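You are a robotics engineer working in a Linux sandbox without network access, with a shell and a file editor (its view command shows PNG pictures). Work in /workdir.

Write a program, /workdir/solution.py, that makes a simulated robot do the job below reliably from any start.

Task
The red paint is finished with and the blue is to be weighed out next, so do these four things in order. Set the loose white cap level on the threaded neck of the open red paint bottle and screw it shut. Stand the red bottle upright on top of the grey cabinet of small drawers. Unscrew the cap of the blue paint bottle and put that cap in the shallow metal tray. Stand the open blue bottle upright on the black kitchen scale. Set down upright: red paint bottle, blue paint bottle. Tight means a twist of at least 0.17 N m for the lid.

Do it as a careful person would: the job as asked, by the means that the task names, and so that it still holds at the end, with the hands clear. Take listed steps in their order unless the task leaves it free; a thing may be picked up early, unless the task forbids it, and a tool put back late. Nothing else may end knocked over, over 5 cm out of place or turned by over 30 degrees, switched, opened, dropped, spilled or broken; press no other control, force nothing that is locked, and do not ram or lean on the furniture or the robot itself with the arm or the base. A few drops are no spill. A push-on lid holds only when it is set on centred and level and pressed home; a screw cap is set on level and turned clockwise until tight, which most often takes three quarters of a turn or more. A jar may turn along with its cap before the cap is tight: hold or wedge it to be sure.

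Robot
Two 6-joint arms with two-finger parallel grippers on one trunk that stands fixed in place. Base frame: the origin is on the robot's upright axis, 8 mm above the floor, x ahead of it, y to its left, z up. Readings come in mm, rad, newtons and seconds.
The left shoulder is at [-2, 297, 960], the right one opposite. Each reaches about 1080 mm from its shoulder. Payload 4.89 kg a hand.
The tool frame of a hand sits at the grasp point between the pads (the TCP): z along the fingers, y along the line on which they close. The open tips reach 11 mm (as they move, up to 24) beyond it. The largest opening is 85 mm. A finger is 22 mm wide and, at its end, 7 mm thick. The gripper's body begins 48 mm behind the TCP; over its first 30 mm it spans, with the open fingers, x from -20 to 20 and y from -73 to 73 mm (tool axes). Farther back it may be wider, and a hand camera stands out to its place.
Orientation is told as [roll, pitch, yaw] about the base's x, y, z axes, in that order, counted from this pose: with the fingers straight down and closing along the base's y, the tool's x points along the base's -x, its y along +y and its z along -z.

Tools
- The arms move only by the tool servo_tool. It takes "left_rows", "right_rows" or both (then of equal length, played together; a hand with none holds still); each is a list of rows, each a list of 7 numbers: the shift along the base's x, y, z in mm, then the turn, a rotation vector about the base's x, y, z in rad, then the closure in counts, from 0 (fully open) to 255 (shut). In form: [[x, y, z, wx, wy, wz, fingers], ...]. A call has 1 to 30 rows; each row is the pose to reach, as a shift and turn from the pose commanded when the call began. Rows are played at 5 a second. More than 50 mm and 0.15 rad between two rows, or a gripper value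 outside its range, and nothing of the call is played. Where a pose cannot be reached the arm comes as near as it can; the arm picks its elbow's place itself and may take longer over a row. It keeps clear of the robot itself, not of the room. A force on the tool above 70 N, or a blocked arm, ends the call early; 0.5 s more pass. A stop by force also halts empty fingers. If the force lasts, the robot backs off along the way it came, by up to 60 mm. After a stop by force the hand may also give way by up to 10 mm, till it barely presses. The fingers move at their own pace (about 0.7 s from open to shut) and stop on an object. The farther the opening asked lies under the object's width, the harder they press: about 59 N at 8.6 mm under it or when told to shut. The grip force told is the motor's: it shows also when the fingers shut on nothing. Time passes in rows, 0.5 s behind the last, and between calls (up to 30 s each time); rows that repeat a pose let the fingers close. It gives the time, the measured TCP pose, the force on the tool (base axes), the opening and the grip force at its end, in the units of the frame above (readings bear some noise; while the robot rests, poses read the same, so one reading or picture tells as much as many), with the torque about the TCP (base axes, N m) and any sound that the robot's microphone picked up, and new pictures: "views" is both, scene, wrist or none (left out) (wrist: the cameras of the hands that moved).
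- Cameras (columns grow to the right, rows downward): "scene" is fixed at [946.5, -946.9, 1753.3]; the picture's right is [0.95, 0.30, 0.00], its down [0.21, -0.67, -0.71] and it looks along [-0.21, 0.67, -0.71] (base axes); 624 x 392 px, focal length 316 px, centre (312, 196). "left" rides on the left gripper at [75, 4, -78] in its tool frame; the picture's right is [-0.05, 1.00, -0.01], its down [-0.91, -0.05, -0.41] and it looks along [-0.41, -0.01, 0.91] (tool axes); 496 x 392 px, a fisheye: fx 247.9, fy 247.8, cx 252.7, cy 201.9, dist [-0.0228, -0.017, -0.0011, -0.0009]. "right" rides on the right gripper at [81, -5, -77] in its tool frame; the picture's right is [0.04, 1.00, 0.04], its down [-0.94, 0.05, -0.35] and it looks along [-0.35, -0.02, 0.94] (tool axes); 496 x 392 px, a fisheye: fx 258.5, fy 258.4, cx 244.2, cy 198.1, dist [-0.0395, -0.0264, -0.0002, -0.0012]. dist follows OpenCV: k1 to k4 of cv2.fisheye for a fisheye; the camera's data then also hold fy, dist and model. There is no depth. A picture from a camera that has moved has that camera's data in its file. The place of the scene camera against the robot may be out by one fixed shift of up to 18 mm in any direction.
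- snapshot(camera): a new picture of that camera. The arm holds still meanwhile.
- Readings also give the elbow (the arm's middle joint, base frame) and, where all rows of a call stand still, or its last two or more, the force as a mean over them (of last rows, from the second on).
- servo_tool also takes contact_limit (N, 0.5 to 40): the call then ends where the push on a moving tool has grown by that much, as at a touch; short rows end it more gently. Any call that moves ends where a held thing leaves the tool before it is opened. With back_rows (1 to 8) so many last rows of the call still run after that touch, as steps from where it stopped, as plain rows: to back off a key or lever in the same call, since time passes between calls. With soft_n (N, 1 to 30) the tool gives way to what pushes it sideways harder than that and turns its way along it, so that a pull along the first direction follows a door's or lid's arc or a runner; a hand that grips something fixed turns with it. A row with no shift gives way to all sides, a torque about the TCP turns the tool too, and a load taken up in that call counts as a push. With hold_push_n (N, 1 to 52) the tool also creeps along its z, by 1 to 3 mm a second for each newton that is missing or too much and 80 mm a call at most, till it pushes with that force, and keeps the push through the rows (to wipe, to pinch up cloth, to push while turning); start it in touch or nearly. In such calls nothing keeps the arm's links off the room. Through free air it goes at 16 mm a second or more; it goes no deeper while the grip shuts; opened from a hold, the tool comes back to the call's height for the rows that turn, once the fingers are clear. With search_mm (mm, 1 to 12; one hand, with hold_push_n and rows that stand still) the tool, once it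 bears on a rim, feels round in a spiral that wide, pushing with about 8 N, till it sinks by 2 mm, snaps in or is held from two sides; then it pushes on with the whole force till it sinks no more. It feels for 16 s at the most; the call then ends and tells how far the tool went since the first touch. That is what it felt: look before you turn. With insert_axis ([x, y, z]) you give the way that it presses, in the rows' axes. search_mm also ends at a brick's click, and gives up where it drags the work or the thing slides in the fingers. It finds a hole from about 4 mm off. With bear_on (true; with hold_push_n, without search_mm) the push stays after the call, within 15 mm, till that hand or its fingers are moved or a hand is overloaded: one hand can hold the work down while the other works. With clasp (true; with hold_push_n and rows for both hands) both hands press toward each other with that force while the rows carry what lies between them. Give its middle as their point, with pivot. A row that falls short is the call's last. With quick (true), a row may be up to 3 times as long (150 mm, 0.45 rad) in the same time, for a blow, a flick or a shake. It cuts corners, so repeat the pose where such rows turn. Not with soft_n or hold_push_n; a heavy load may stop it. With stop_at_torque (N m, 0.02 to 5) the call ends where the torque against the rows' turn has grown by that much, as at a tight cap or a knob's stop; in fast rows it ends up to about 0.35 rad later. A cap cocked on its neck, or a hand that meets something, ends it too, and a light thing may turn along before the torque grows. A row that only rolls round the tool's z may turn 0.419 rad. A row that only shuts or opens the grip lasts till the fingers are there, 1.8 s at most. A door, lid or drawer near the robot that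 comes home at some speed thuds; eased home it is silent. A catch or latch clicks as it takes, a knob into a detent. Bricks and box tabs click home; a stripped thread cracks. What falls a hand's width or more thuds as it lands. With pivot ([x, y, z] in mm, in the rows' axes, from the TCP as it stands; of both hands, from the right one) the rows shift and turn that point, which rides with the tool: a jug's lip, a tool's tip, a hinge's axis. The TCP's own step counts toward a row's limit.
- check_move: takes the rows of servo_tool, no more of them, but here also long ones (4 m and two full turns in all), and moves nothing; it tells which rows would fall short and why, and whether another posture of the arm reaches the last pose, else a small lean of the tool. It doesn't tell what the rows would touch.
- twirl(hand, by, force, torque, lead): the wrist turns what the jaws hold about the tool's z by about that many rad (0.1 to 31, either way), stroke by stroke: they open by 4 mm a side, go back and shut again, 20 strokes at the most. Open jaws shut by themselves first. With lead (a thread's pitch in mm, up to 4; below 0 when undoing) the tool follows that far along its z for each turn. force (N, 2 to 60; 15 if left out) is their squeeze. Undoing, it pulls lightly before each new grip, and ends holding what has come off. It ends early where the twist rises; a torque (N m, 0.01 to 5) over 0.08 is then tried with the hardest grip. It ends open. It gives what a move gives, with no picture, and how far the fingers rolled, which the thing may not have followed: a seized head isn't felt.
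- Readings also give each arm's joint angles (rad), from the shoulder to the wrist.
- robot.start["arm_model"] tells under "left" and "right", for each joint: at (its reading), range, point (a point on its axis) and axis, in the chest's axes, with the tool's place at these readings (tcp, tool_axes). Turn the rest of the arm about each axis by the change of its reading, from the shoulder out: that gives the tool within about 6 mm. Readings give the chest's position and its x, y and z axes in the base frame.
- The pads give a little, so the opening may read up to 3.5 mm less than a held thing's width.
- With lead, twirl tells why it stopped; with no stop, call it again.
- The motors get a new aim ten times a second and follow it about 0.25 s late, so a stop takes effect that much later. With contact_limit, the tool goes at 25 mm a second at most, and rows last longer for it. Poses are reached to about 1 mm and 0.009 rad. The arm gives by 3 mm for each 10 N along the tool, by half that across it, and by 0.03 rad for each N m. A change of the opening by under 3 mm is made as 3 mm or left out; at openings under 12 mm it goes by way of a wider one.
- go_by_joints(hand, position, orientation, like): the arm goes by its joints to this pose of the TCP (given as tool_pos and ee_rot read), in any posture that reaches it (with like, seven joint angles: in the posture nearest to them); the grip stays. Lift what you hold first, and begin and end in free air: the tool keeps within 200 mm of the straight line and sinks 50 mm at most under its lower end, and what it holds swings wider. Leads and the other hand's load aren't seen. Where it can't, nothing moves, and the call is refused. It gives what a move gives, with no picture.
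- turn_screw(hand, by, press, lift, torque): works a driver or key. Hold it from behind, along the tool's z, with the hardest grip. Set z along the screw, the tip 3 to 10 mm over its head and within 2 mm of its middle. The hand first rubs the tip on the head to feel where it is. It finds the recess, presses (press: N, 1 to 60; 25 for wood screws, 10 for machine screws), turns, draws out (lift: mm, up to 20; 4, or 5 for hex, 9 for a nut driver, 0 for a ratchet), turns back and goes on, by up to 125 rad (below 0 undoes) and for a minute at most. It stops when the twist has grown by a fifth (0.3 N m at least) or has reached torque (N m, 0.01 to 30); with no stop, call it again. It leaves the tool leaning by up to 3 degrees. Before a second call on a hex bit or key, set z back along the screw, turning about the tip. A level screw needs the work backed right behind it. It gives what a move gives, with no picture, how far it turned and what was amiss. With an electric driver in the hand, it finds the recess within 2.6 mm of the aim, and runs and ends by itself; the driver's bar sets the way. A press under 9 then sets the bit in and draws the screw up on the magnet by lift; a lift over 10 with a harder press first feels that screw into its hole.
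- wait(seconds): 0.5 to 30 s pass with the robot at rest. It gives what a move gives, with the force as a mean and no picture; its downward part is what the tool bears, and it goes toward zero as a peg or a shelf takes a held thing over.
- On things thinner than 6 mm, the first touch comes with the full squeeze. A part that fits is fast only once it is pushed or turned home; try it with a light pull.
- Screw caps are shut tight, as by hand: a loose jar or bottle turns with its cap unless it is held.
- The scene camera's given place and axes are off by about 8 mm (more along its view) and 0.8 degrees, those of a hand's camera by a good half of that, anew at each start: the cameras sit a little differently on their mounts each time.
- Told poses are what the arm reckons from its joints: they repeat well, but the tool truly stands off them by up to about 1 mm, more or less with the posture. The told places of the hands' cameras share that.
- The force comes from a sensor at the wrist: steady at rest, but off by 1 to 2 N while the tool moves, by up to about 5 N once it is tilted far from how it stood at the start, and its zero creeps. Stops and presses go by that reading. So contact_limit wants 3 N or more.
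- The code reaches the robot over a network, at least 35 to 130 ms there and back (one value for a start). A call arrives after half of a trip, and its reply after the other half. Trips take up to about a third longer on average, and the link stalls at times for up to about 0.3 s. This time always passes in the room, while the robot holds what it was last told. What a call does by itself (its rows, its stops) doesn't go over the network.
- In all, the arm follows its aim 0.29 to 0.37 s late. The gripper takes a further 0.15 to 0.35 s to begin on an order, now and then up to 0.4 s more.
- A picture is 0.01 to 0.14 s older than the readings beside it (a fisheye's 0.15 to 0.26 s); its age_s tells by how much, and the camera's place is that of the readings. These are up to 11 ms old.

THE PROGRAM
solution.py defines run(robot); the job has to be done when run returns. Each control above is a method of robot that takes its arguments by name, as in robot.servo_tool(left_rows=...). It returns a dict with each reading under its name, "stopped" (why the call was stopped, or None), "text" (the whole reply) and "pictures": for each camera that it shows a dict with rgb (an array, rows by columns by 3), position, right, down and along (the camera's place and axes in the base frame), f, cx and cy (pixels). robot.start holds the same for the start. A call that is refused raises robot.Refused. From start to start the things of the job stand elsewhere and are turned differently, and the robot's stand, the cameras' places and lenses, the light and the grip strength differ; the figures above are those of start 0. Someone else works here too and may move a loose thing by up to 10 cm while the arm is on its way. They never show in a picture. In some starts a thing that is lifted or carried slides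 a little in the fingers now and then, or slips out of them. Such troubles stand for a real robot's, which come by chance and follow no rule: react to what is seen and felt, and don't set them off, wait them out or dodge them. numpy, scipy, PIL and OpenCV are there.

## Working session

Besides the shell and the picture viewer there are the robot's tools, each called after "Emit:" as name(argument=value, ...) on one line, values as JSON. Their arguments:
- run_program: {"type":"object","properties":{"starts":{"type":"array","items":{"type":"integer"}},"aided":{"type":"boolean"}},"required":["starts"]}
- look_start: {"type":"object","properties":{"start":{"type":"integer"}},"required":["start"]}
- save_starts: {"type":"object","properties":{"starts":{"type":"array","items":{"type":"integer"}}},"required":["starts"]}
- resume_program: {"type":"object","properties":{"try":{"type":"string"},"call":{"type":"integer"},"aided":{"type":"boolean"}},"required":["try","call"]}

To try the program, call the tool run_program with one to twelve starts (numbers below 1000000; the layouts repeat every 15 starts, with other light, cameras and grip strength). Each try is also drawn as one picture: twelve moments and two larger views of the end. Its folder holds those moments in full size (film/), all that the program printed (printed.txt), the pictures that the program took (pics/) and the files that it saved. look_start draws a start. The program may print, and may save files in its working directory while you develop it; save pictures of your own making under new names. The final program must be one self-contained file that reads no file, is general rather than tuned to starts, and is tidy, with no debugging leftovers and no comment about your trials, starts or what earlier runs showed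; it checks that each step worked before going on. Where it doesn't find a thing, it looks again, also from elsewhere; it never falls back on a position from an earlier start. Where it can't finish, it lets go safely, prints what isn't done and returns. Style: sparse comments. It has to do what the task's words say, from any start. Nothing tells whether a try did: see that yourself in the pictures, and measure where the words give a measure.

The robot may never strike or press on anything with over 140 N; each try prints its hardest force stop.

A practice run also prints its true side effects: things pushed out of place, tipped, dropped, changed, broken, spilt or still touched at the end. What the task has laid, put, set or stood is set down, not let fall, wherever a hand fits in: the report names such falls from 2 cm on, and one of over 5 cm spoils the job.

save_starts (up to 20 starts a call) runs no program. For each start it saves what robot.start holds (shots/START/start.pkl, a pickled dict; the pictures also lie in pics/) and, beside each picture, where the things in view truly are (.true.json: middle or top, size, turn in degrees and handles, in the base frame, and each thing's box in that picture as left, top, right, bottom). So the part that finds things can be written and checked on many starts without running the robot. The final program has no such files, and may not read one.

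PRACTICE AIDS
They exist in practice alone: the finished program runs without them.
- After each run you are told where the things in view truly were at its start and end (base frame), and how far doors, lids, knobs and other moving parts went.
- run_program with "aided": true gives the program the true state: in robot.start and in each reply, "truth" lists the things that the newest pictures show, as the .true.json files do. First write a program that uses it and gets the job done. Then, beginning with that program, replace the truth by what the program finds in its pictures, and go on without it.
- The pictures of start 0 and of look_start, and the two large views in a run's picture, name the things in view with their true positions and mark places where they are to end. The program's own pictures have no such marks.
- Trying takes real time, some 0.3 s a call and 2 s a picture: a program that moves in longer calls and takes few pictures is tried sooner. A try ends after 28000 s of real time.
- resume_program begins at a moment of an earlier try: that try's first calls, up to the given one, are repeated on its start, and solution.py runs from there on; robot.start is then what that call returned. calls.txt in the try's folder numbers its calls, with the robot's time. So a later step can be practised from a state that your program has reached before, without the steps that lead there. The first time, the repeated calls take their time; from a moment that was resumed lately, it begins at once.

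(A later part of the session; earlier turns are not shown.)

Emit:
run_program(starts=[45,46,47,48], aided=true)

```text
start 45: the program ran to its end; ended at 2158 s after 730 calls; force stops 0; side effects: none; picture: runs/026_start45/film.png
truly, at the start (base frame, mm): red paint bottle middle [566.0, 84.0, 841.0], turned -4.0 degrees; small parts cabinet top top [756.0, 82.0, 1092.0], turned -45.0 degrees; blue paint bottle middle [616.0, -92.0, 841.0], turned -23.0 degrees; scrap tray middle [1093.0, -483.0, 803.0], turned -165.0 degrees; kitchen scale pan top [883.0, -303.0, 810.0], turned 38.0 degrees; top left small parts cabinet drawer middle [650.0, 181.0, 1040.0], slid to 0.0 (shut 0.0, open 125.0); top second small parts cabinet drawer middle [718.0, 113.0, 1040.0], slid to 0.0 (shut 0.0, open 125.0)
truly, at the end (base frame, mm): red paint bottle middle [752.0, 74.0, 1142.0], turned 34.0 degrees; small parts cabinet top top [756.0, 82.0, 1092.0], turned -45.0 degrees; blue paint bottle middle [615.0, -97.0, 842.0], turned -25.0 degrees; scrap tray middle [1093.0, -483.0, 803.0], turned -165.0 degrees; kitchen scale pan top [883.0, -303.0, 810.0], turned 38.0 degrees; top left small parts cabinet drawer middle [650.0, 181.0, 1040.0], slid to 0.0 (shut 0.0, open 125.0); foam offcut middle [1063.0, -501.0, 802.0], turned -68.0 degrees; kitchen scale tare button middle [990.0, -351.0, 812.0], slid to -0.0 (shut 0.0, open 2.0); foam offcut middle [1090.0, -469.0, 802.0], turned -118.0 degrees; second left small parts cabinet drawer middle [650.0, 181.0, 967.0], slid to -0.0 (shut 0.0, open 125.0); kitchen scale middle [894.0, -317.0, 801.0], turned 38.0 degrees; foam offcut middle [1127.0, -485.0, 802.0], turned -168.0 degrees; third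 left small parts cabinet drawer middle [650.0, 181.0, 894.0], slid to 0.0 (shut 0.0, open 125.0)
truly, parts that move: top left small parts cabinet drawer slides from 0 (shut) to 125 (open) mm: 0 at the start, 0 to 0 on the way, 0 at the end; top second small parts cabinet drawer slides from 0 (shut) to 125 (open) mm: 0 at the start, 0 to 0 on the way, 0 at the end; second left small parts cabinet drawer slides from 0 (shut) to 125 (open) mm: -0 at the start, -0 to -0 on the way, -0 at the end; third left small parts cabinet drawer slides from 0 (shut) to 125 (open) mm: 0 at the start, 0 to 0 on the way, 0 at the end; second second small parts cabinet drawer slides from 0 (shut) to 125 (open) mm: 0 at the start, 0 to 0 on the way, 0 at the end; bottom left small parts cabinet drawer slides from 0 (shut) to 125 (open) mm: 0 at the start, 0 to 0 on the way, 0 at the end; third second small parts cabinet drawer slides from 0 (shut) to 125 (open) mm: 0 at the start, 0 to 0 on the way, 0 at the end; top third small parts cabinet drawer slides from 0 (shut) to 125 (open) mm: 0 at the start, 0 to 0 on the way, 0 at the end
shelve_red: the load has slipped out of the fingers
uncap_blue: the load has slipped out of the fingers
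uncap_blue: the right hand has no clear way
uncap_blue: the right hand has no clear way
uncap_blue: the right hand has no clear way
uncap_blue: the right hand has no clear way
Not done: putting the blue bottle's cap in the tray; standing the blue bottle on the scale

start 46: the program ran to its end; ended at 831 s after 278 calls; force stops 0; side effects: none; picture: runs/026_start46/film.png
truly, at the start (base frame, mm): red paint bottle middle [597.0, -38.0, 850.0], turned -108.0 degrees; small parts cabinet top top [738.0, 84.0, 1101.0], turned -44.0 degrees; blue paint bottle middle [998.0, -240.0, 850.0], turned -113.0 degrees; scrap tray middle [1122.0, -471.0, 812.0], turned -122.0 degrees; kitchen scale pan top [927.0, -346.0, 819.0], turned 36.0 degrees; top left small parts cabinet drawer middle [629.0, 181.0, 1049.0], slid to 0.0 (shut 0.0, open 125.0); model brick middle [676.0, 75.0, 1036.0], turned 144.0 degrees; top second small parts cabinet drawer middle [700.0, 114.0, 1049.0], slid to 0.0 (shut 0.0, open 125.0); second left small parts cabinet drawer middle [629.0, 181.0, 976.0], slid to -0.0 (shut 0.0, open 125.0); second second small parts cabinet drawer middle [700.0, 114.0, 976.0], slid to 0.0 (shut 0.0, open 125.0)
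truly, at the end (base frame, mm): red paint bottle middle [735.0, 75.0, 1150.0], turned 147.0 degrees; small parts cabinet top top [738.0, 84.0, 1101.0], turned -44.0 degrees; blue paint bottle middle [928.0, -344.0, 868.0], turned -143.0 degrees; scrap tray middle [1120.0, -474.0, 812.0], turned -122.0 degrees; kitchen scale pan top [927.0, -346.0, 819.0], turned 36.0 degrees; kitchen scale middle [938.0, -360.0, 810.0], turned 36.0 degrees; lid middle [1057.0, -187.0, 895.0], turned -25.0 degrees; kitchen scale tare button middle [1033.0, -397.0, 820.0], slid to -0.0 (shut 0.0, open 2.0); lid middle [1115.0, -234.0, 895.0], turned -63.0 degrees; top right small parts cabinet drawer middle [840.0, -20.0, 1049.0], slid to 0.0 (shut 0.0, open 125.0); top left small parts cabinet drawer middle [629.0, 181.0, 1049.0], slid to 0.0 (shut 0.0, open 125.0); lid middle [1178.0, -295.0, 895.0], turned -15.0 degrees; violet paint bottle middle [1057.0, -187.0, 850.0], turned -25.0 degrees; second right small parts cabinet drawer middle [840.0, -20.0, 976.0], slid to 0.0 (shut 0.0, open 125.0); sand paint bottle middle [1115.0, -234.0, 850.0], turned -63.0 degrees; second left small parts cabinet drawer middle [629.0, 181.0, 976.0], slid to -0.0 (shut 0.0, open 125.0)
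truly, parts that move: top left small parts cabinet drawer slides from 0 (shut) to 125 (open) mm: 0 at the start, 0 to 0 on the way, 0 at the end; top second small parts cabinet drawer slides from 0 (shut) to 125 (open) mm: 0 at the start, 0 to 0 on the way, 0 at the end; second left small parts cabinet drawer slides from 0 (shut) to 125 (open) mm: -0 at the start, -0 to -0 on the way, -0 at the end; second second small parts cabinet drawer slides from 0 (shut) to 125 (open) mm: 0 at the start, 0 to 0 on the way, 0 at the end; third left small parts cabinet drawer slides from 0 (shut) to 125 (open) mm: 0 at the start, 0 to 0 on the way, 0 at the end; bottom left small parts cabinet drawer slides from 0 (shut) to 125 (open) mm: 0 at the start, 0 to 0 on the way, 0 at the end; third second small parts cabinet drawer slides from 0 (shut) to 125 (open) mm: 0 at the start, 0 to 0 on the way, 0 at the end; top third small parts cabinet drawer slides from 0 (shut) to 125 (open) mm: 0 at the start, 0 to 0 on the way, 0 at the end
shelve_red: the load has slipped out of the fingers
uncap_blue: the load has slipped out of the fingers
weigh_blue: the load has slipped out of the fingers
Done.

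start 47: the program ran to its end; ended at 853 s after 278 calls; force stops 0; side effects: none; picture: runs/026_start47/film.png
truly, at the start (base frame, mm): red paint bottle middle [403.0, -474.0, 855.0], turned 40.0 degrees; small parts cabinet top top [637.0, -396.0, 1106.0], turned -85.0 degrees; blue paint bottle middle [517.0, -383.0, 855.0], turned -140.0 degrees; scrap tray middle [548.0, -990.0, 817.0], turned -162.0 degrees; kitchen scale pan top [498.0, -718.0, 824.0], turned -14.0 degrees; model brick middle [584.0, -362.0, 1040.0], turned 103.0 degrees; top left small parts cabinet drawer middle [618.0, -252.0, 1053.0], slid to 0.0 (shut 0.0, open 125.0); top second small parts cabinet drawer middle [627.0, -348.0, 1053.0], slid to 0.0 (shut 0.0, open 125.0); top third small parts cabinet drawer middle [637.0, -445.0, 1053.0], slid to 0.0 (shut 0.0, open 125.0)
truly, at the end (base frame, mm): red paint bottle middle [629.0, -397.0, 1155.0], turned 108.0 degrees; small parts cabinet top top [637.0, -396.0, 1106.0], turned -85.0 degrees; blue paint bottle middle [498.0, -717.0, 873.0], turned 139.0 degrees; scrap tray middle [549.0, -990.0, 817.0], turned -162.0 degrees; kitchen scale pan top [498.0, -718.0, 824.0], turned -14.0 degrees; top right small parts cabinet drawer middle [646.0, -542.0, 1053.0], slid to 0.0 (shut 0.0, open 125.0); second right small parts cabinet drawer middle [646.0, -542.0, 980.0], slid to 0.0 (shut 0.0, open 125.0); top third small parts cabinet drawer middle [637.0, -445.0, 1053.0], slid to 0.0 (shut 0.0, open 125.0); model brick middle [592.0, -478.0, 967.0], turned 106.0 degrees; lid middle [629.0, -397.0, 1199.0], turned 149.0 degrees; second third small parts cabinet drawer middle [637.0, -445.0, 980.0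], slid to 0.0 (shut 0.0, open 125.0); model brick middle [584.0, -362.0, 1040.0], turned 103.0 degrees; third right small parts cabinet drawer middle [646.0, -542.0, 907.0], slid to 0.0 (shut 0.0, open 125.0); top second small parts cabinet drawer middle [627.0, -348.0, 1053.0], slid to 0.0 (shut 0.0, open 125.0); third third small parts cabinet drawer middle [637.0, -445.0, 907.0], slid to 0.0 (shut 0.0, open 125.0); kitchen scale middle [493.0, -735.0, 815.0], turned -14.0 degrees
truly, parts that move: top left small parts cabinet drawer slides from 0 (shut) to 125 (open) mm: 0 at the start, 0 to 0 on the way, 0 at the end; top second small parts cabinet drawer slides from 0 (shut) to 125 (open) mm: 0 at the start, 0 to 0 on the way, 0 at the end; top third small parts cabinet drawer slides from 0 (shut) to 125 (open) mm: 0 at the start, 0 to 0 on the way, 0 at the end; second second small parts cabinet drawer slides from 0 (shut) to 125 (open) mm: 0 at the start, 0 to 0 on the way, 0 at the end; second left small parts cabinet drawer slides from 0 (shut) to 125 (open) mm: -0 at the start, -0 to -0 on the way, -0 at the end; second third small parts cabinet drawer slides from 0 (shut) to 125 (open) mm: 0 at the start, 0 to 0 on the way, 0 at the end; top right small parts cabinet drawer slides from 0 (shut) to 125 (open) mm: 0 at the start, 0 to 0 on the way, 0 at the end; third second small parts cabinet drawer slides from 0 (shut) to 125 (open) mm: 0 at the start, 0 to 0 on the way, 0 at the end
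shelve_red: the load has slipped out of the fingers
uncap_blue: the load has slipped out of the fingers
weigh_blue: the load has slipped out of the fingers
Done.

start 48: the program ran to its end; ended at 703 s after 238 calls; force stops 0; side effects: none; picture: runs/026_start48/film.png
truly, at the start (base frame, mm): red paint bottle middle [706.0, -243.0, 843.0], turned 35.0 degrees; small parts cabinet top top [777.0, 77.0, 1094.0], turned -46.0 degrees; blue paint bottle middle [701.0, -29.0, 843.0], turned 100.0 degrees; scrap tray middle [1028.0, -526.0, 805.0], turned 174.0 degrees; kitchen scale pan top [871.0, -344.0, 812.0], turned 51.0 degrees; top left small parts cabinet drawer middle [673.0, 179.0, 1041.0], slid to 0.0 (shut 0.0, open 125.0); model brick middle [727.0, 58.0, 1028.0], turned 137.0 degrees; top second small parts cabinet drawer middle [740.0, 109.0, 1041.0], slid to 0.0 (shut 0.0, open 125.0); second left small parts cabinet drawer middle [673.0, 179.0, 968.0], slid to -0.0 (shut 0.0, open 125.0)
truly, at the end (base frame, mm): red paint bottle middle [773.0, 69.0, 1143.0], turned 48.0 degrees; small parts cabinet top top [777.0, 77.0, 1094.0], turned -46.0 degrees; blue paint bottle middle [870.0, -342.0, 861.0], turned 81.0 degrees; scrap tray middle [1025.0, -528.0, 805.0], turned 173.0 degrees; kitchen scale pan top [871.0, -344.0, 812.0], turned 51.0 degrees; top right small parts cabinet drawer middle [874.0, -31.0, 1041.0], slid to 0.0 (shut 0.0, open 125.0); second right small parts cabinet drawer middle [874.0, -31.0, 968.0], slid to 0.0 (shut 0.0, open 125.0); top third small parts cabinet drawer middle [807.0, 39.0, 1041.0], slid to 0.0 (shut 0.0, open 125.0); lid middle [773.0, 69.0, 1187.0], turned 113.0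 degrees; kitchen scale middle [884.0, -356.0, 803.0], turned 51.0 degrees; third right small parts cabinet drawer middle [874.0, -31.0, 895.0], slid to 0.0 (shut 0.0, open 125.0); second third small parts cabinet drawer middle [807.0, 39.0, 968.0], slid to 0.0 (shut 0.0, open 125.0); model brick middle [727.0, 58.0, 1028.0], turned 137.0 degrees; lid middle [1060.0, -177.0, 887.0], turned -11.0 degrees; kitchen scale tare button middle [986.0, -367.0, 813.0], slid to -0.0 (shut 0.0, open 2.0); top left small parts cabinet drawer middle [673.0, 179.0, 1041.0], slid to 0.0 (shut 0.0, open 125.0)
truly, parts that move: top left small parts cabinet drawer slides from 0 (shut) to 125 (open) mm: 0 at the start, 0 to 0 on the way, 0 at the end; top second small parts cabinet drawer slides from 0 (shut) to 125 (open) mm: 0 at the start, 0 to 0 on the way, 0 at the end; second left small parts cabinet drawer slides from 0 (shut) to 125 (open) mm: -0 at the start, -0 to -0 on the way, -0 at the end; top third small parts cabinet drawer slides from 0 (shut) to 125 (open) mm: 0 at the start, 0 to 0 on the way, 0 at the end; second second small parts cabinet drawer slides from 0 (shut) to 125 (open) mm: 0 at the start, 0 to 0 on the way, 0 at the end; second third small parts cabinet drawer slides from 0 (shut) to 125 (open) mm: 0 at the start, 0 to 0 on the way, 0 at the end; top right small parts cabinet drawer slides from 0 (shut) to 125 (open) mm: 0 at the start, 0 to 0 on the way, 0 at the end; third second small parts cabinet drawer slides from 0 (shut) to 125 (open) mm: 0 at the start, 0 to 0 on the way, 0 at the end
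shelve_red: the load has slipped out of the fingers
uncap_blue: the load has slipped out of the fingers
weigh_blue: the load has slipped out of the fingers
Done.
```

```bash
cd /workdir && ls runs | tail -12 && wc -l src/*.py && cat build.sh lg ev
```

```text
023_start35
023_start36
023_start39
024_start41
024_start42
024_start43
024_start44
025_start43
026_start45
026_start46
026_start47
026_start48
  126 src/10_head.py
  299 src/20_arm.py
   88 src/30_view.py
  156 src/40_find.py
  259 src/45_round.py
  230 src/50_bench.py
  192 src/55_carry.py
  312 src/60_job.py
 1662 total
#!/bin/bash
cd /workdir
python3 - "$@" <<'PY'
import glob, sys
parts = [open(f).read().strip("\n") for f in sorted(glob.glob("src/*.py")) + sys.argv[1:]]
open("solution.py", "w").write("\n\n\n".join(parts) + "\n")
PY
python3 -m py_compile solution.py && wc -l solution.py
#!/bin/bash
# lg RUN_startS from to
awk -v a=${2:-0} -v b=${3:-9999} '/^[0-9]/{n=$1} n>=a && n<=b' /workdir/runs/$1/log.txt | cut -c1-${4:-170}
#!/bin/bash
# ev RUN : events after first drop
awk '/^[0-9]/{n=$1; w=$3} /DROPPED|slipped/{on=1} on && (/PRINT.*(: |DROPPED)/ || /spot cap/ || /truth (held )?lid/) {print n, (/spot/ ? substr(w,index(w,">")+1,26) : ""), $0}' /workdir/runs/$1/log.txt | sed 's/  */ /g' | cut -c1-${2:-110}
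```

```bash
cd /workdir && cat src/60_job.py
```

```text
HOLD_HEIGHT = 58
CAP_GRIP = 10
SCRAP_RADIUS = 10


class Job:
    def __init__(self, robot):
        self.rig = Rig(robot)
        self.bench, self.solids = Bench(self.rig), self.rig.solids
        self.carrier = Carrier(self.bench)
        self.holder, self.worker = self.rig.arms["left"], self.rig.arms["right"]
        self.rim_height = None
        self.scraps = None

    # Holding a bottle while its cap is turned

    def ready_holder(self):
        """Turn the holding hand over, so that it can reach in level with its camera on top."""
        arm = self.holder
        arm.opening = 70
        arm.travel(np.array([330, 250, 1300, 0, 0, 0.0]))
        gates = grid([330, 370, 410], [60, 100], [1200, 1250], [-0.9], [1.42], [np.pi])
        swings = np.linspace(arm.joints, arm.solve(gates, flipped=True)[0], 20)
        room = arm.joint_clearance(swings.reshape(-1, 6)).reshape(20, -1).min(0)
        arm.flip_to(gates[np.minimum(room, arm.clearance(gates, flipped=True) + 50).argmax()])

    def let_go(self):
        arm = self.holder
        if arm.opening < 70:
            arm.grip(70)
            arm.line(backed(arm.pose, 70))
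        rests = grid([250, 320, 390], [200, 280, 360, 440], [1150, 1300], [-0.3, 0.2, 0.7], [0.9, 1.42, 2.0], [np.pi])
        costs = tightness(arm.clearance(rests), 30) - self.solids["counter"].outside(rests[:, :3]) / 200
        arm.travel(rests, costs + 0.1 * arm.effort(rests))

    def hold_options(self, foot, name):
        """Poses for holding a bottle there, how cramped they are for both hands, and which would cover the loose cap."""
        holder, worker = self.holder, self.worker
        poses = poses_at(foot + HOLD_HEIGHT * UP, grid(HEADINGS, [np.pi / 2 - 0.06], [np.pi]))
        turning = np.vstack([poses_at(foot + z * UP, grid(HEADINGS[1::2], [0], [0])) for z in (110, 150)])
        room = np.min([holder.clearance(backed(poses, back), ignore=(name, "cap", "counter"), opening=70, others=NOBODY)
                       for back in (0, 35, 70)], 0)
        costs, covers = tightness(room), np.zeros(len(poses), bool)
        for i in np.nonzero(costs < 100)[0]:
            centres, radii = holder.spheres(holder.solve(poses[i:i + 1])[0], 70, NO_LOAD)
            links = centres[0, :17], radii[:17]
            costs[i] += tightness(np.sort(worker.clearance(turning, others=links, ignore=(name,), opening=40))[2])
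            if costs[i] < 100 and "cap" in self.solids and self.rig.carried != "cap":
                held = np.vstack([centres[0], foot + [[0], [40], [80]] * UP]), np.r_[radii, 25, 25, 25]
                fetching = self.carrier.low_grasps(self.solids["cap"].foot)
                covers[i] = np.sort(self.carrier.cramp("cap", fetching, (name,), held))[2] > 2
        return poses, costs + 0.9 * covers, covers

    def make_room(self, name):
        """Carry the bottle to the nearest place where both hands can work on it, unless it stands well."""
        foot = self.solids[name].foot
        best, best_cost = foot, min(100, self.hold_options(foot, name)[1].min() - 1)
        for spot in self.bench.free_spots(name):
            cost = norm(spot - foot) / 400
            if cost < best_cost and norm(spot - self.holder.base) < 950:
                cost += self.hold_options(spot, name)[1].min()
                if cost < best_cost:
                    cost += self.carrier.cramp(name, self.carrier.bottle_grasps(spot)).min()
                if cost < best_cost:
                    best, best_cost = spot, cost
        if best_cost == 100:
            raise Trouble(f"there is no room to hold the {name} bottle")
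        if best is not foot:
            self.carrier.move_bottle(name, [best])
        self.watch(name)

    def watch(self, name):
        """Check from straight above, and from across the holding hand, that the bottle has kept its place."""
        foot = self.solids[name].foot
        holds, costs, _ = self.hold_options(foot, name)
        poses = poses_at(foot + 190 * UP, grid(HEADINGS, [0], [0]))
        facing = np.abs(wrap(HEADINGS - holds[costs.argmin(), 3] - np.pi))
        self.worker.travel(poses, tightness(self.worker.clearance(poses)) + facing + 0.15 * self.worker.effort(poses))
        if not self.bench.spot(name, [self.bench.shoot()], foot) or norm(self.solids[name].foot - foot) > 10:
            raise Trouble(f"the {name} bottle has moved")

    def hold(self, name):
        arm = self.holder
        poses, costs, _ = self.hold_options(self.solids[name].foot, name)
        pose = poses[arm.travel(backed(poses, 70), costs + 0.05 * arm.effort(poses))]
        self.watch(name)
        arm.reach_in(np.r_[self.solids[name].foot + HOLD_HEIGHT * UP, pose[3:]], 55)
        if not 29 < arm.grip(0) < 41:
            raise Trouble(f"the {name} bottle is not held")
        self.watch(name)

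    # Caps

    def touch_top(self, name):
        foot = self.solids[name].foot
        return self.bench.touch([foot + 102 * UP], 16, (name,))

    def twirl(self, by, torque):
        arm = self.worker
        reply = self.rig.call("twirl", hand=arm.name, by=by, force=30, lead=4.0 if by > 0 else -4.0, torque=torque)
        arm.resync()
        arm.opening = arm.width
        return reply["stopped"] or ""

    def unscrew(self, name):
        """Turn the cap of a held bottle off its thread; returns the grasp on it."""
        arm, top = self.worker, self.touch_top(name)
        arm.grip(42)
        if arm.feel((top + CAP_GRIP - arm.pose[2]) * UP, 5):
            raise Trouble("the fingers did not get down beside the cap")
        if not 20.5 < arm.grip(19) < 28:
            raise Trouble(f"there is no cap on the {name} bottle")
        if "come off" not in self.twirl(-14, 1.0) or not 20.5 < arm.grip(19) < 28:
            raise Trouble("the cap did not come off")
        foot = arm.pose[:3] - (CAP_GRIP + CAP_HEIGHT) * UP
        self.solids["cap"] = Round.posed(CAP, foot, UP, margin=3)
        self.bench.fallen.discard("cap")
        return Grasp(arm.pose, foot, 0)

    def seat_cap(self, rim):
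        """Slip the cap over the neck, feeling round for it if the cap comes down on the rim."""
        arm = self.worker
        poses = poses_at(rim + 45 * UP, grid(HEADINGS, [0], [0]))
        arm.travel(poses, tightness(arm.clearance(poses, ignore=("red",))) + 0.3 * arm.effort(poses))
        touched = arm.feel(-33 * UP)
        print("seat", touched, arm.position - rim)
        if touched and arm.position[2] > rim[2] + 21:
            arm.play([arm.pose] * 3, hold_push_n=8, search_mm=7)
            print("searched", arm.position - rim)
        if not touched or arm.position[2] > rim[2] + 21:
            arm.line(np.r_[rim + 45 * UP, arm.pose[3:]])
            raise Trouble("the cap did not go onto the neck")
        self.carrier.release(rim, 8)
        del self.solids["cap"]

    def tray_poses(self):
        """Poses, as upright as the reach allows, that put the cap down between the scraps; their spots and their costs."""
        arm, options = self.worker, []
        spots = tray_floor(self.solids["tray"], 4, 21)
        spots = np.array(peaks(spots, norm(spots[:, None] - self.scraps).min(1, initial=99) - norm(spots - spots.mean(0)) / 4, 24, 5))
        spheres = np.vstack([arm.hand_spheres(30), arm.load])
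        for lean in np.arange(0, 1.25, 0.15):
            angles = grid(HEADINGS, [lean], HEADINGS[::2] if lean else [0])
            places = np.repeat(spots, len(angles), 0)
            poses = backed(np.c_[places + 12 * np.sin(lean) * UP, np.tile(angles, (len(spots), 1))], CAP_GRIP + CAP_HEIGHT)
            room = np.min([arm.clearance(shifted(poses, z * UP), opening=30, load=NO_LOAD) for z in (4, 20, 45)], 0)
            places, poses, room = places[room > 0], poses[room > 0], room[room > 0]
            if len(poses):
                centres = poses[:, None, :3] + spheres[:, :3] @ tool_axes(poses).transpose(0, 2, 1)
                gaps = (norm(centres[:, :, None] - self.scraps) - spheres[:, 3:] - SCRAP_RADIUS).min((1, 2), initial=7)
                costs = tightness(room, 6) + 0.3 * (7 - gaps) + 3 * lean + 0.05 * arm.effort(poses)
                options.append((poses, places, costs))
                if costs.min() < 3 * lean + 1.5:
                    break
        if not options:
            raise Trouble("the tray is out of reach")
        return joined(options)

    def view_tray(self, turns=(0, -1.5)):
        facing = self.solids["counter"].yaw + np.pi / 2
        views = [self.bench.locate("tray", 260, facing + turn, 0.45) for turn in turns]
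        self.bench.spot("tray", views, self.solids["tray"].foot)
        return views

    def lay_in_tray(self):
        arm = self.worker
        for allowed in (6, 6, 15, 15):
            poses, places, costs = self.tray_poses()
            chosen = arm.travel(shifted(poses, 45 * UP), costs)
            if drift(self.bench.shoot(), self.solids["tray"]).any():
                self.scraps = find_scraps(self.view_tray(), self.solids["tray"])
                continue
            if not arm.feel(-55 * UP):
                raise Trouble("the tray was not felt")
            print("tray at", arm.position[2] - poses[chosen, 2], arm.pose[3:])
            if arm.position[2] < poses[chosen, 2] + allowed:
                self.carrier.release(places[chosen], 6)
            arm.line(shifted(poses[chosen], 45 * UP))
            if not self.rig.carried:
                return
            self.scraps = np.vstack([self.scraps, places[chosen]])
        raise Trouble("the cap does not go down into the tray")

    def cap_in_tray(self):
        known = self.solids["cap"]
        for turns in ((0, -1.5), (-0.8, 1)):
            views = self.view_tray(turns)
            spots = tray_floor(self.solids["tray"], 3, 15)
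            cap = find_fallen_cap(views, spots[(norm(spots[:, None] - self.scraps) > 15).all(1)], [], known)
            print("in tray", cap and (cap.foot, cap.up, round(cap.quality, 2)), known.foot)
            if cap and (cap.quality > 0.35 or norm(cap.foot - known.foot) < 8):
                return True
        return False

    # The steps

    def survey(self):
        self.bench.find_furniture()
        if not self.holder.flipped:
            self.ready_holder()
        self.let_go()
        self.bench.explore()

    def cap_red(self):
        arm = self.worker
        self.carrier.stand_up("red")
        self.make_room("red")
        top = self.touch_top("red")
        self.rim_height = self.rim_height or top
        capped = top > self.rim_height + 2
        if not capped and "cap" in self.bench.fallen:
            self.carrier.stand_up("cap")
        _, costs, covers = self.hold_options(self.solids["red"].foot, "red")
        if covers[costs.argmin()] and not capped:
            self.carrier.pick_cap()
        self.watch("red")
        self.hold("red")
        if capped:
            self.carrier.lift("cap", self.unscrew("red"))
        elif not self.rig.carried:
            self.carrier.pick_cap()
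        self.seat_cap(np.r_[self.solids["red"].foot[:2], self.rim_height])
        outcome = self.twirl(12, 0.32)
        arm.grip(42)
        arm.line(shifted(arm.pose, 30 * UP))
        proud = self.touch_top("red") - self.rim_height
        print("top over rim", proud, self.rim_height - self.bench.top)
        arm.line(shifted(arm.pose, 40 * UP))
        if "rose to the torque" not in outcome or not 2 < proud < 5.2:
            raise Trouble("the cap is not screwed home")

    def shelve_red(self):
        cabinet = self.solids["cabinet"]
        self.let_go()
        self.carrier.stand_up("red")
        if cabinet.outside(self.solids["red"].foot) > -30:
            self.carrier.move_bottle("red", cabinet.at(grid([0, -50, 50, -100, 100], [-10], [cabinet.height])))

    def uncap_blue(self):
        stray = "cap" in self.solids and self.bench.search("cap")
        if "cap" in self.solids and not stray and self.cap_in_tray():
            return
        self.scraps = find_scraps(self.view_tray(), self.solids["tray"])
        if stray:
            self.carrier.pick_cap()
        else:
            self.carrier.stand_up("blue")
            self.make_room("blue")
            self.hold("blue")
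            grasp = self.unscrew("blue")
            self.let_go()
            self.carrier.lift("cap", grasp)
        self.lay_in_tray()
        if not self.cap_in_tray():
            if self.bench.spot("cap", self.bench.overview()):
                raise Trouble("the cap lies outside the tray")
            print("In doubt: the cap was set down in the tray, but does not show there")

    def weigh_blue(self):
        self.let_go()
        self.carrier.stand_up("blue")
        self.bench.locate("scale", 420)
        pan = self.solids["scale"].at(PAN_AT)
        if norm(self.solids["blue"].foot - pan) > 35:
            self.carrier.move_bottle("blue", [pan], self.solids["scale"])
        self.bench.look_at(pan, 420, ignore=("blue",))

    def recover(self):
        """Empty both hands safely and bring them clear."""
        arm, name = self.worker, self.rig.carried
        if name:
            self.solids[name].foot = np.r_[arm.position[:2], self.bench.top]
            if arm.empty:
                self.rig.carried, arm.load = None, NO_LOAD
                self.bench.fallen.add(name)
            else:
                self.carrier.put_aside(name)
        arm.grip(max(arm.width, min(arm.width + 20, 60)))
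        if arm.clearance(arm.pose[None]) < 15:
            arm.line(backed(arm.pose, 70))
        if "counter" in self.solids and self.holder.flipped:
            self.let_go()
            self.bench.take_stock(self.bench.overview(), *self.bench.fallen & {"cap"})

    def attempt(self, step):
        for _ in range(5):
            try:
                step()
                return True
            except Trouble as trouble:
                print(f"{step.__name__}: {trouble}")
            for _ in range(3):
                try:
                    self.recover()
                    break
                except Trouble as trouble:
                    print(f"recovering: {trouble}")
        return False


def run(robot):
    job = Job(robot)
    steps = [(job.survey, "finding the things"),
             (job.cap_red, "screwing the cap on the red bottle"),
             (job.shelve_red, "standing the red bottle on the cabinet"),
             (job.uncap_blue, "putting the blue bottle's cap in the tray"),
             (job.weigh_blue, "standing the blue bottle on the scale")]
    for i, (step, _) in enumerate(steps):
        if not job.attempt(step):
            print("Not done:", "; ".join(text for _, text in steps[i:]))
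            return
    print("Done.")
```

```bash
cd /workdir && cat src/55_carry.py
```

```text
GRIP_HEIGHT, STAND_OFF = 66, 110


@dataclass
class Grasp:
    """A pose for taking a thing, the point of it that it is to rest on, and the lean for setting it down."""
    pose: np.ndarray
    foot: np.ndarray
    end_lean: float

    def stances(self, feet):
        """The poses that set the thing down on these feet."""
        angles = grid(HEADINGS, [self.end_lean], [self.pose[5]])
        offsets = tool_axes(poses_at(self.foot, angles)) @ ((self.foot - self.pose[:3]) @ tool_axes(self.pose))
        return np.vstack([poses_at(foot - offsets, angles) for foot in feet])


class Carrier:
    """Picks bottles and caps up and sets them down with the hand that looks."""

    def __init__(self, bench):
        self.bench, self.rig, self.solids, self.arm = bench, bench.rig, bench.solids, bench.arm
        self.grasp = None

    def cramp(self, name, poses, ignore=(), others=None):
        """The cost of coming in along the fingers to each pose, and of lifting from it."""
        stops = ((6 * UP, 0, 7), (25 * UP, 0, 7), (0, STAND_OFF / 2, 0), (0, STAND_OFF, 0))
        conditions = dict(ignore=(name, *ignore), opening=2 * self.solids[name].radius + 18, load=NO_LOAD, others=others)
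        return sum(tightness(self.arm.clearance(backed(shifted(poses, rise), back), leeway=leeway, **conditions))
                   for rise, back, leeway in stops) / 2

    @staticmethod
    def bottle_grasps(foot, lean=0.45, roll=0):
        return poses_at(foot + GRIP_HEIGHT * UP, grid(HEADINGS, [lean], [roll]))

    @staticmethod
    def low_grasps(foot, headings=HEADINGS, lean=0, roll=0, offset=0):
        """Poses with the fingertips just above what a low thing lies on."""
        tips = foot + level(headings) * (4 * np.sin(lean) - offset) + (2.5 + 11 * abs(np.sin(lean))) * UP
        return backed(poses_at(tips, np.c_[headings, np.tile([lean, roll], (len(tips), 1))]), FINGERTIP)

    def draw_out(self, name):
        """Draw a low thing a little way out of a tight spot, with the fingertips resting on it."""
        arm, thing = self.arm, self.solids[name]
        ways = level(HEADINGS)
        points = thing.at(grid([-thing.half[0], 0, thing.half[0]], [0], [0]))[:, None] + np.multiply.outer([12, 40, 80], ways)[:, None]
        room = [solid.outside(points) * (-2 if other == "counter" else 1) for other, solid in self.solids.items() if other != name]
        stroke = 1.6 * thing.radius * ways[np.minimum(room, 90).min((0, 2)).sum(0).argmax()]
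        poses = poses_at(thing.foot + thing.height * UP - stroke / 8, grid(HEADINGS, [0, 0.3, 0.6, 0.9, 1.2], HEADINGS[::6]))
        axes = tool_axes(poses)
        poses = shifted(poses, np.einsum("pij,pj->pi", axes, np.sign(axes[:, 2].round(2)) * [11, 7, 0] - FINGERTIP * UP))
        room = np.min([arm.clearance(shifted(poses, shift), ignore=(name,), opening=0, leeway=8) for shift in (0, 14 * UP, stroke)], 0)
        arm.grip(0)
        ready = shifted(poses, stroke + 30 * UP)
        costs = tightness(room + 6) + tightness(arm.clearance(ready), 5) + poses[:, 4] + 0.1 * arm.effort(poses)
        arm.line(shifted(poses[arm.travel(ready, costs)], 14 * UP))
        if arm.feel(-22 * UP):
            arm.line(shifted(arm.pose, -2.5 * UP))
            arm.line(shifted(arm.pose, stroke), step=2, contact_limit=20)
        arm.line(shifted(arm.pose, 25 * UP), step=8)
        self.bench.locate(name)

    def pick(self, name, options):
        """Stand off from the cheapest grasp till the thing is seen to keep still there, then take it."""
        arm, blind, size = self.arm, [], 2 * self.solids[name].radius
        for _ in range(8):
            if self.solids[name].height > 50 or min(cost for _, cost in options(self.solids[name])) < 100:
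                break
            self.draw_out(name)
        arm.grip(size + 18)
        for _ in range(5):
            known = self.solids[name]
            grasps, costs = zip(*options(known))
            poses = np.array([grasp.pose for grasp in grasps])
            costs += 0.05 * arm.effort(poses) + sum(3 * (np.abs(wrap(poses[:, 3] - heading)) < 0.8) for heading in blind)
            chosen = arm.travel(backed(poses, STAND_OFF), costs)
            if name == "cap" and name in self.bench.fallen:
                break
            if not self.bench.spot(name, [self.bench.shoot()], known.foot):
                blind.append(poses[chosen, 3])
                self.bench.locate(name)
            elif norm(self.solids[name].foot - known.foot) < 8 and self.solids[name].up @ known.up > 0.95:
                break
            if abs(self.solids[name].up[2]) != abs(known.up[2]):
                raise Trouble(f"{name}: it lies otherwise than it seemed to")
        else:
            raise Trouble(f"{name}: not seen in front of the fingers")
        grasp = list(options(self.solids[name]))[chosen][0]
        arm.reach_in(grasp.pose, 55)
        if abs(arm.grip(0.76 * size) - size) > 4.5 or arm.empty:
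            raise Trouble(f"{name}: not in the fingers")
        self.lift(name, grasp)

    def lift(self, name, grasp):
        thing, arm = self.solids[name], self.arm
        middle = thing.foot + thing.height / 2 * UP
        centres = middle + np.outer([-1, 0, 1], thing.up) * max(thing.half[0], thing.height / 2 - thing.radius)
        self.rig.carried, self.grasp = name, grasp
        arm.load = np.c_[(centres - arm.pose[:3]) @ tool_axes(arm.pose), np.full(3, thing.radius)]
        arm.line(shifted(arm.pose, 18 * UP))

    def release(self, foot, spare=18):
        thing = self.solids[self.rig.carried]
        thing.foot, thing.up = foot, (tool_axes(self.arm.pose) @ tool_axes(self.grasp.pose).T @ thing.up).round(2)
        self.rig.carried, self.arm.load = None, NO_LOAD
        self.arm.grip(2 * thing.radius + spare)

    def put(self, name, feet, support=None, later=lambda poses: 0):
        arm = self.arm
        poses, feet = self.grasp.stances(feet), np.repeat(feet, len(HEADINGS), 0)
        for _ in range(4):
            costs = self.cramp(name, poses) + 0.1 * arm.effort(poses) + norm(feet - feet[0]) / 100 + later(poses)
            chosen = arm.travel(shifted(poses, 25 * UP), costs)
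            shift = drift(self.bench.shoot(), support) if support else np.zeros(3)
            if not shift.any():
                break
            support.foot, feet, poses = support.foot + shift, feet + shift, shifted(poses, shift)
        else:
            raise Trouble(f"{name}: its place does not keep still")
        if not arm.feel(-33 * UP):
            raise Trouble(f"{name}: nothing was felt under it")
        self.release(feet[chosen])
        arm.line(backed(poses[chosen], STAND_OFF))
        if name in self.bench.fallen or not self.bench.spot(name, [self.bench.shoot()], feet[chosen]):
            self.bench.locate(name)
        if norm(self.solids[name].foot - feet[chosen]) > 20:
            raise Trouble(f"{name}: not where it was put")

    def put_aside(self, name):
        """Set the load down on a free spot or, if there is no way to one, on the counter right below."""
        arm = self.arm
        try:
            self.put(name, self.bench.free_spots(name)[:40:4])
        except Trouble:
            rest = self.bench.top + (self.grasp.pose[:3] - self.grasp.foot)[2]
            if not self.rig.carried or not arm.feel((rest - 8 - arm.pose[2]) * UP) or arm.pose[2] > rest + 10:
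                raise
            self.release(np.r_[arm.pose[:2], self.bench.top])

    def move_bottle(self, name, feet, support=None):
        def options(bottle):
            for lean, roll in product((0.45, 0.25, 0.65, 0.85), (0, np.pi)):
                poses = self.bottle_grasps(bottle.foot, lean, roll)
                ends = Grasp(poses[0], bottle.foot, lean).stances(feet)
                spins = np.abs(self.arm.solve(poses)[0][:, 5, None] - self.arm.solve(ends)[0][:, 5])
                costs = self.cramp(name, poses) + (self.cramp(name, ends) + 0.15 * spins).min(1) + abs(lean - 0.45) + roll / 4
                yield from zip((Grasp(pose, bottle.foot, lean) for pose in poses), costs)

        self.pick(name, options)
        self.put(name, feet, support)
        if self.solids[name].up[2] < 1:
            raise Trouble(f"the {name} bottle does not stand")

    def pick_cap(self):
        def options(cap):
            poses = self.low_grasps(cap.foot, HEADINGS if cap.up[2] else cap.yaw + HEADINGS[::12])
            return zip((Grasp(pose, cap.foot, 0) for pose in poses), self.cramp("cap", poses))

        self.pick("cap", options)

    def tip_up(self, name):
        """Give a fallen thing a quarter turn; where it lies too cramped for that, lay it somewhere roomier."""
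        feet = self.bench.free_spots(name, 60)[:60:5]
        offset = 0 if name == "cap" else 13

        def options(thing):
            headings = HEADINGS if thing.up[2] else bearing(-thing.up[None])
            reach = thing.radius if thing.up[2] else CAP_HEIGHT / 2 if name == "cap" else thing.half[0] + thing.radius
            for lean, roll in product(np.arange(-0.6, 1, 0.19), (0, np.pi)):
                poses = self.low_grasps(thing.foot, headings, lean, roll, offset)
                costs = self.cramp(name, poses)
                turned = [Grasp(pose, thing.foot + thing.height / 2 * UP + reach * level(pose[3]), lean - np.pi / 2) for pose in poses]
                yield from zip(turned, costs + self.cramp(name, turned[0].stances(feet)).min() + 1000 * (lean < 0))
                yield from zip((Grasp(pose, thing.foot, lean) for pose in poses), costs + 8 + abs(lean))

        def later(poses):
            spots = np.repeat(feet, len(HEADINGS), 0)
            return np.min([self.cramp(name, self.low_grasps(spots, poses[:, 3], *angles, offset))
                           for angles in ((0.54, 0), (0.73, np.pi))], 0) * (self.grasp.end_lean == self.grasp.pose[4])

        self.pick(name, options)
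        self.put(name, feet, later=later)

    def stand_up(self, name):
        """Find the thing, and stand it up if it has fallen over."""
        self.bench.locate(name)
        for _ in range(9):
            if self.solids[name].up[2] == 1:
                self.bench.fallen.discard(name)
                return
            self.tip_up(name)
        raise Trouble(f"{name}: it cannot be stood up")
```

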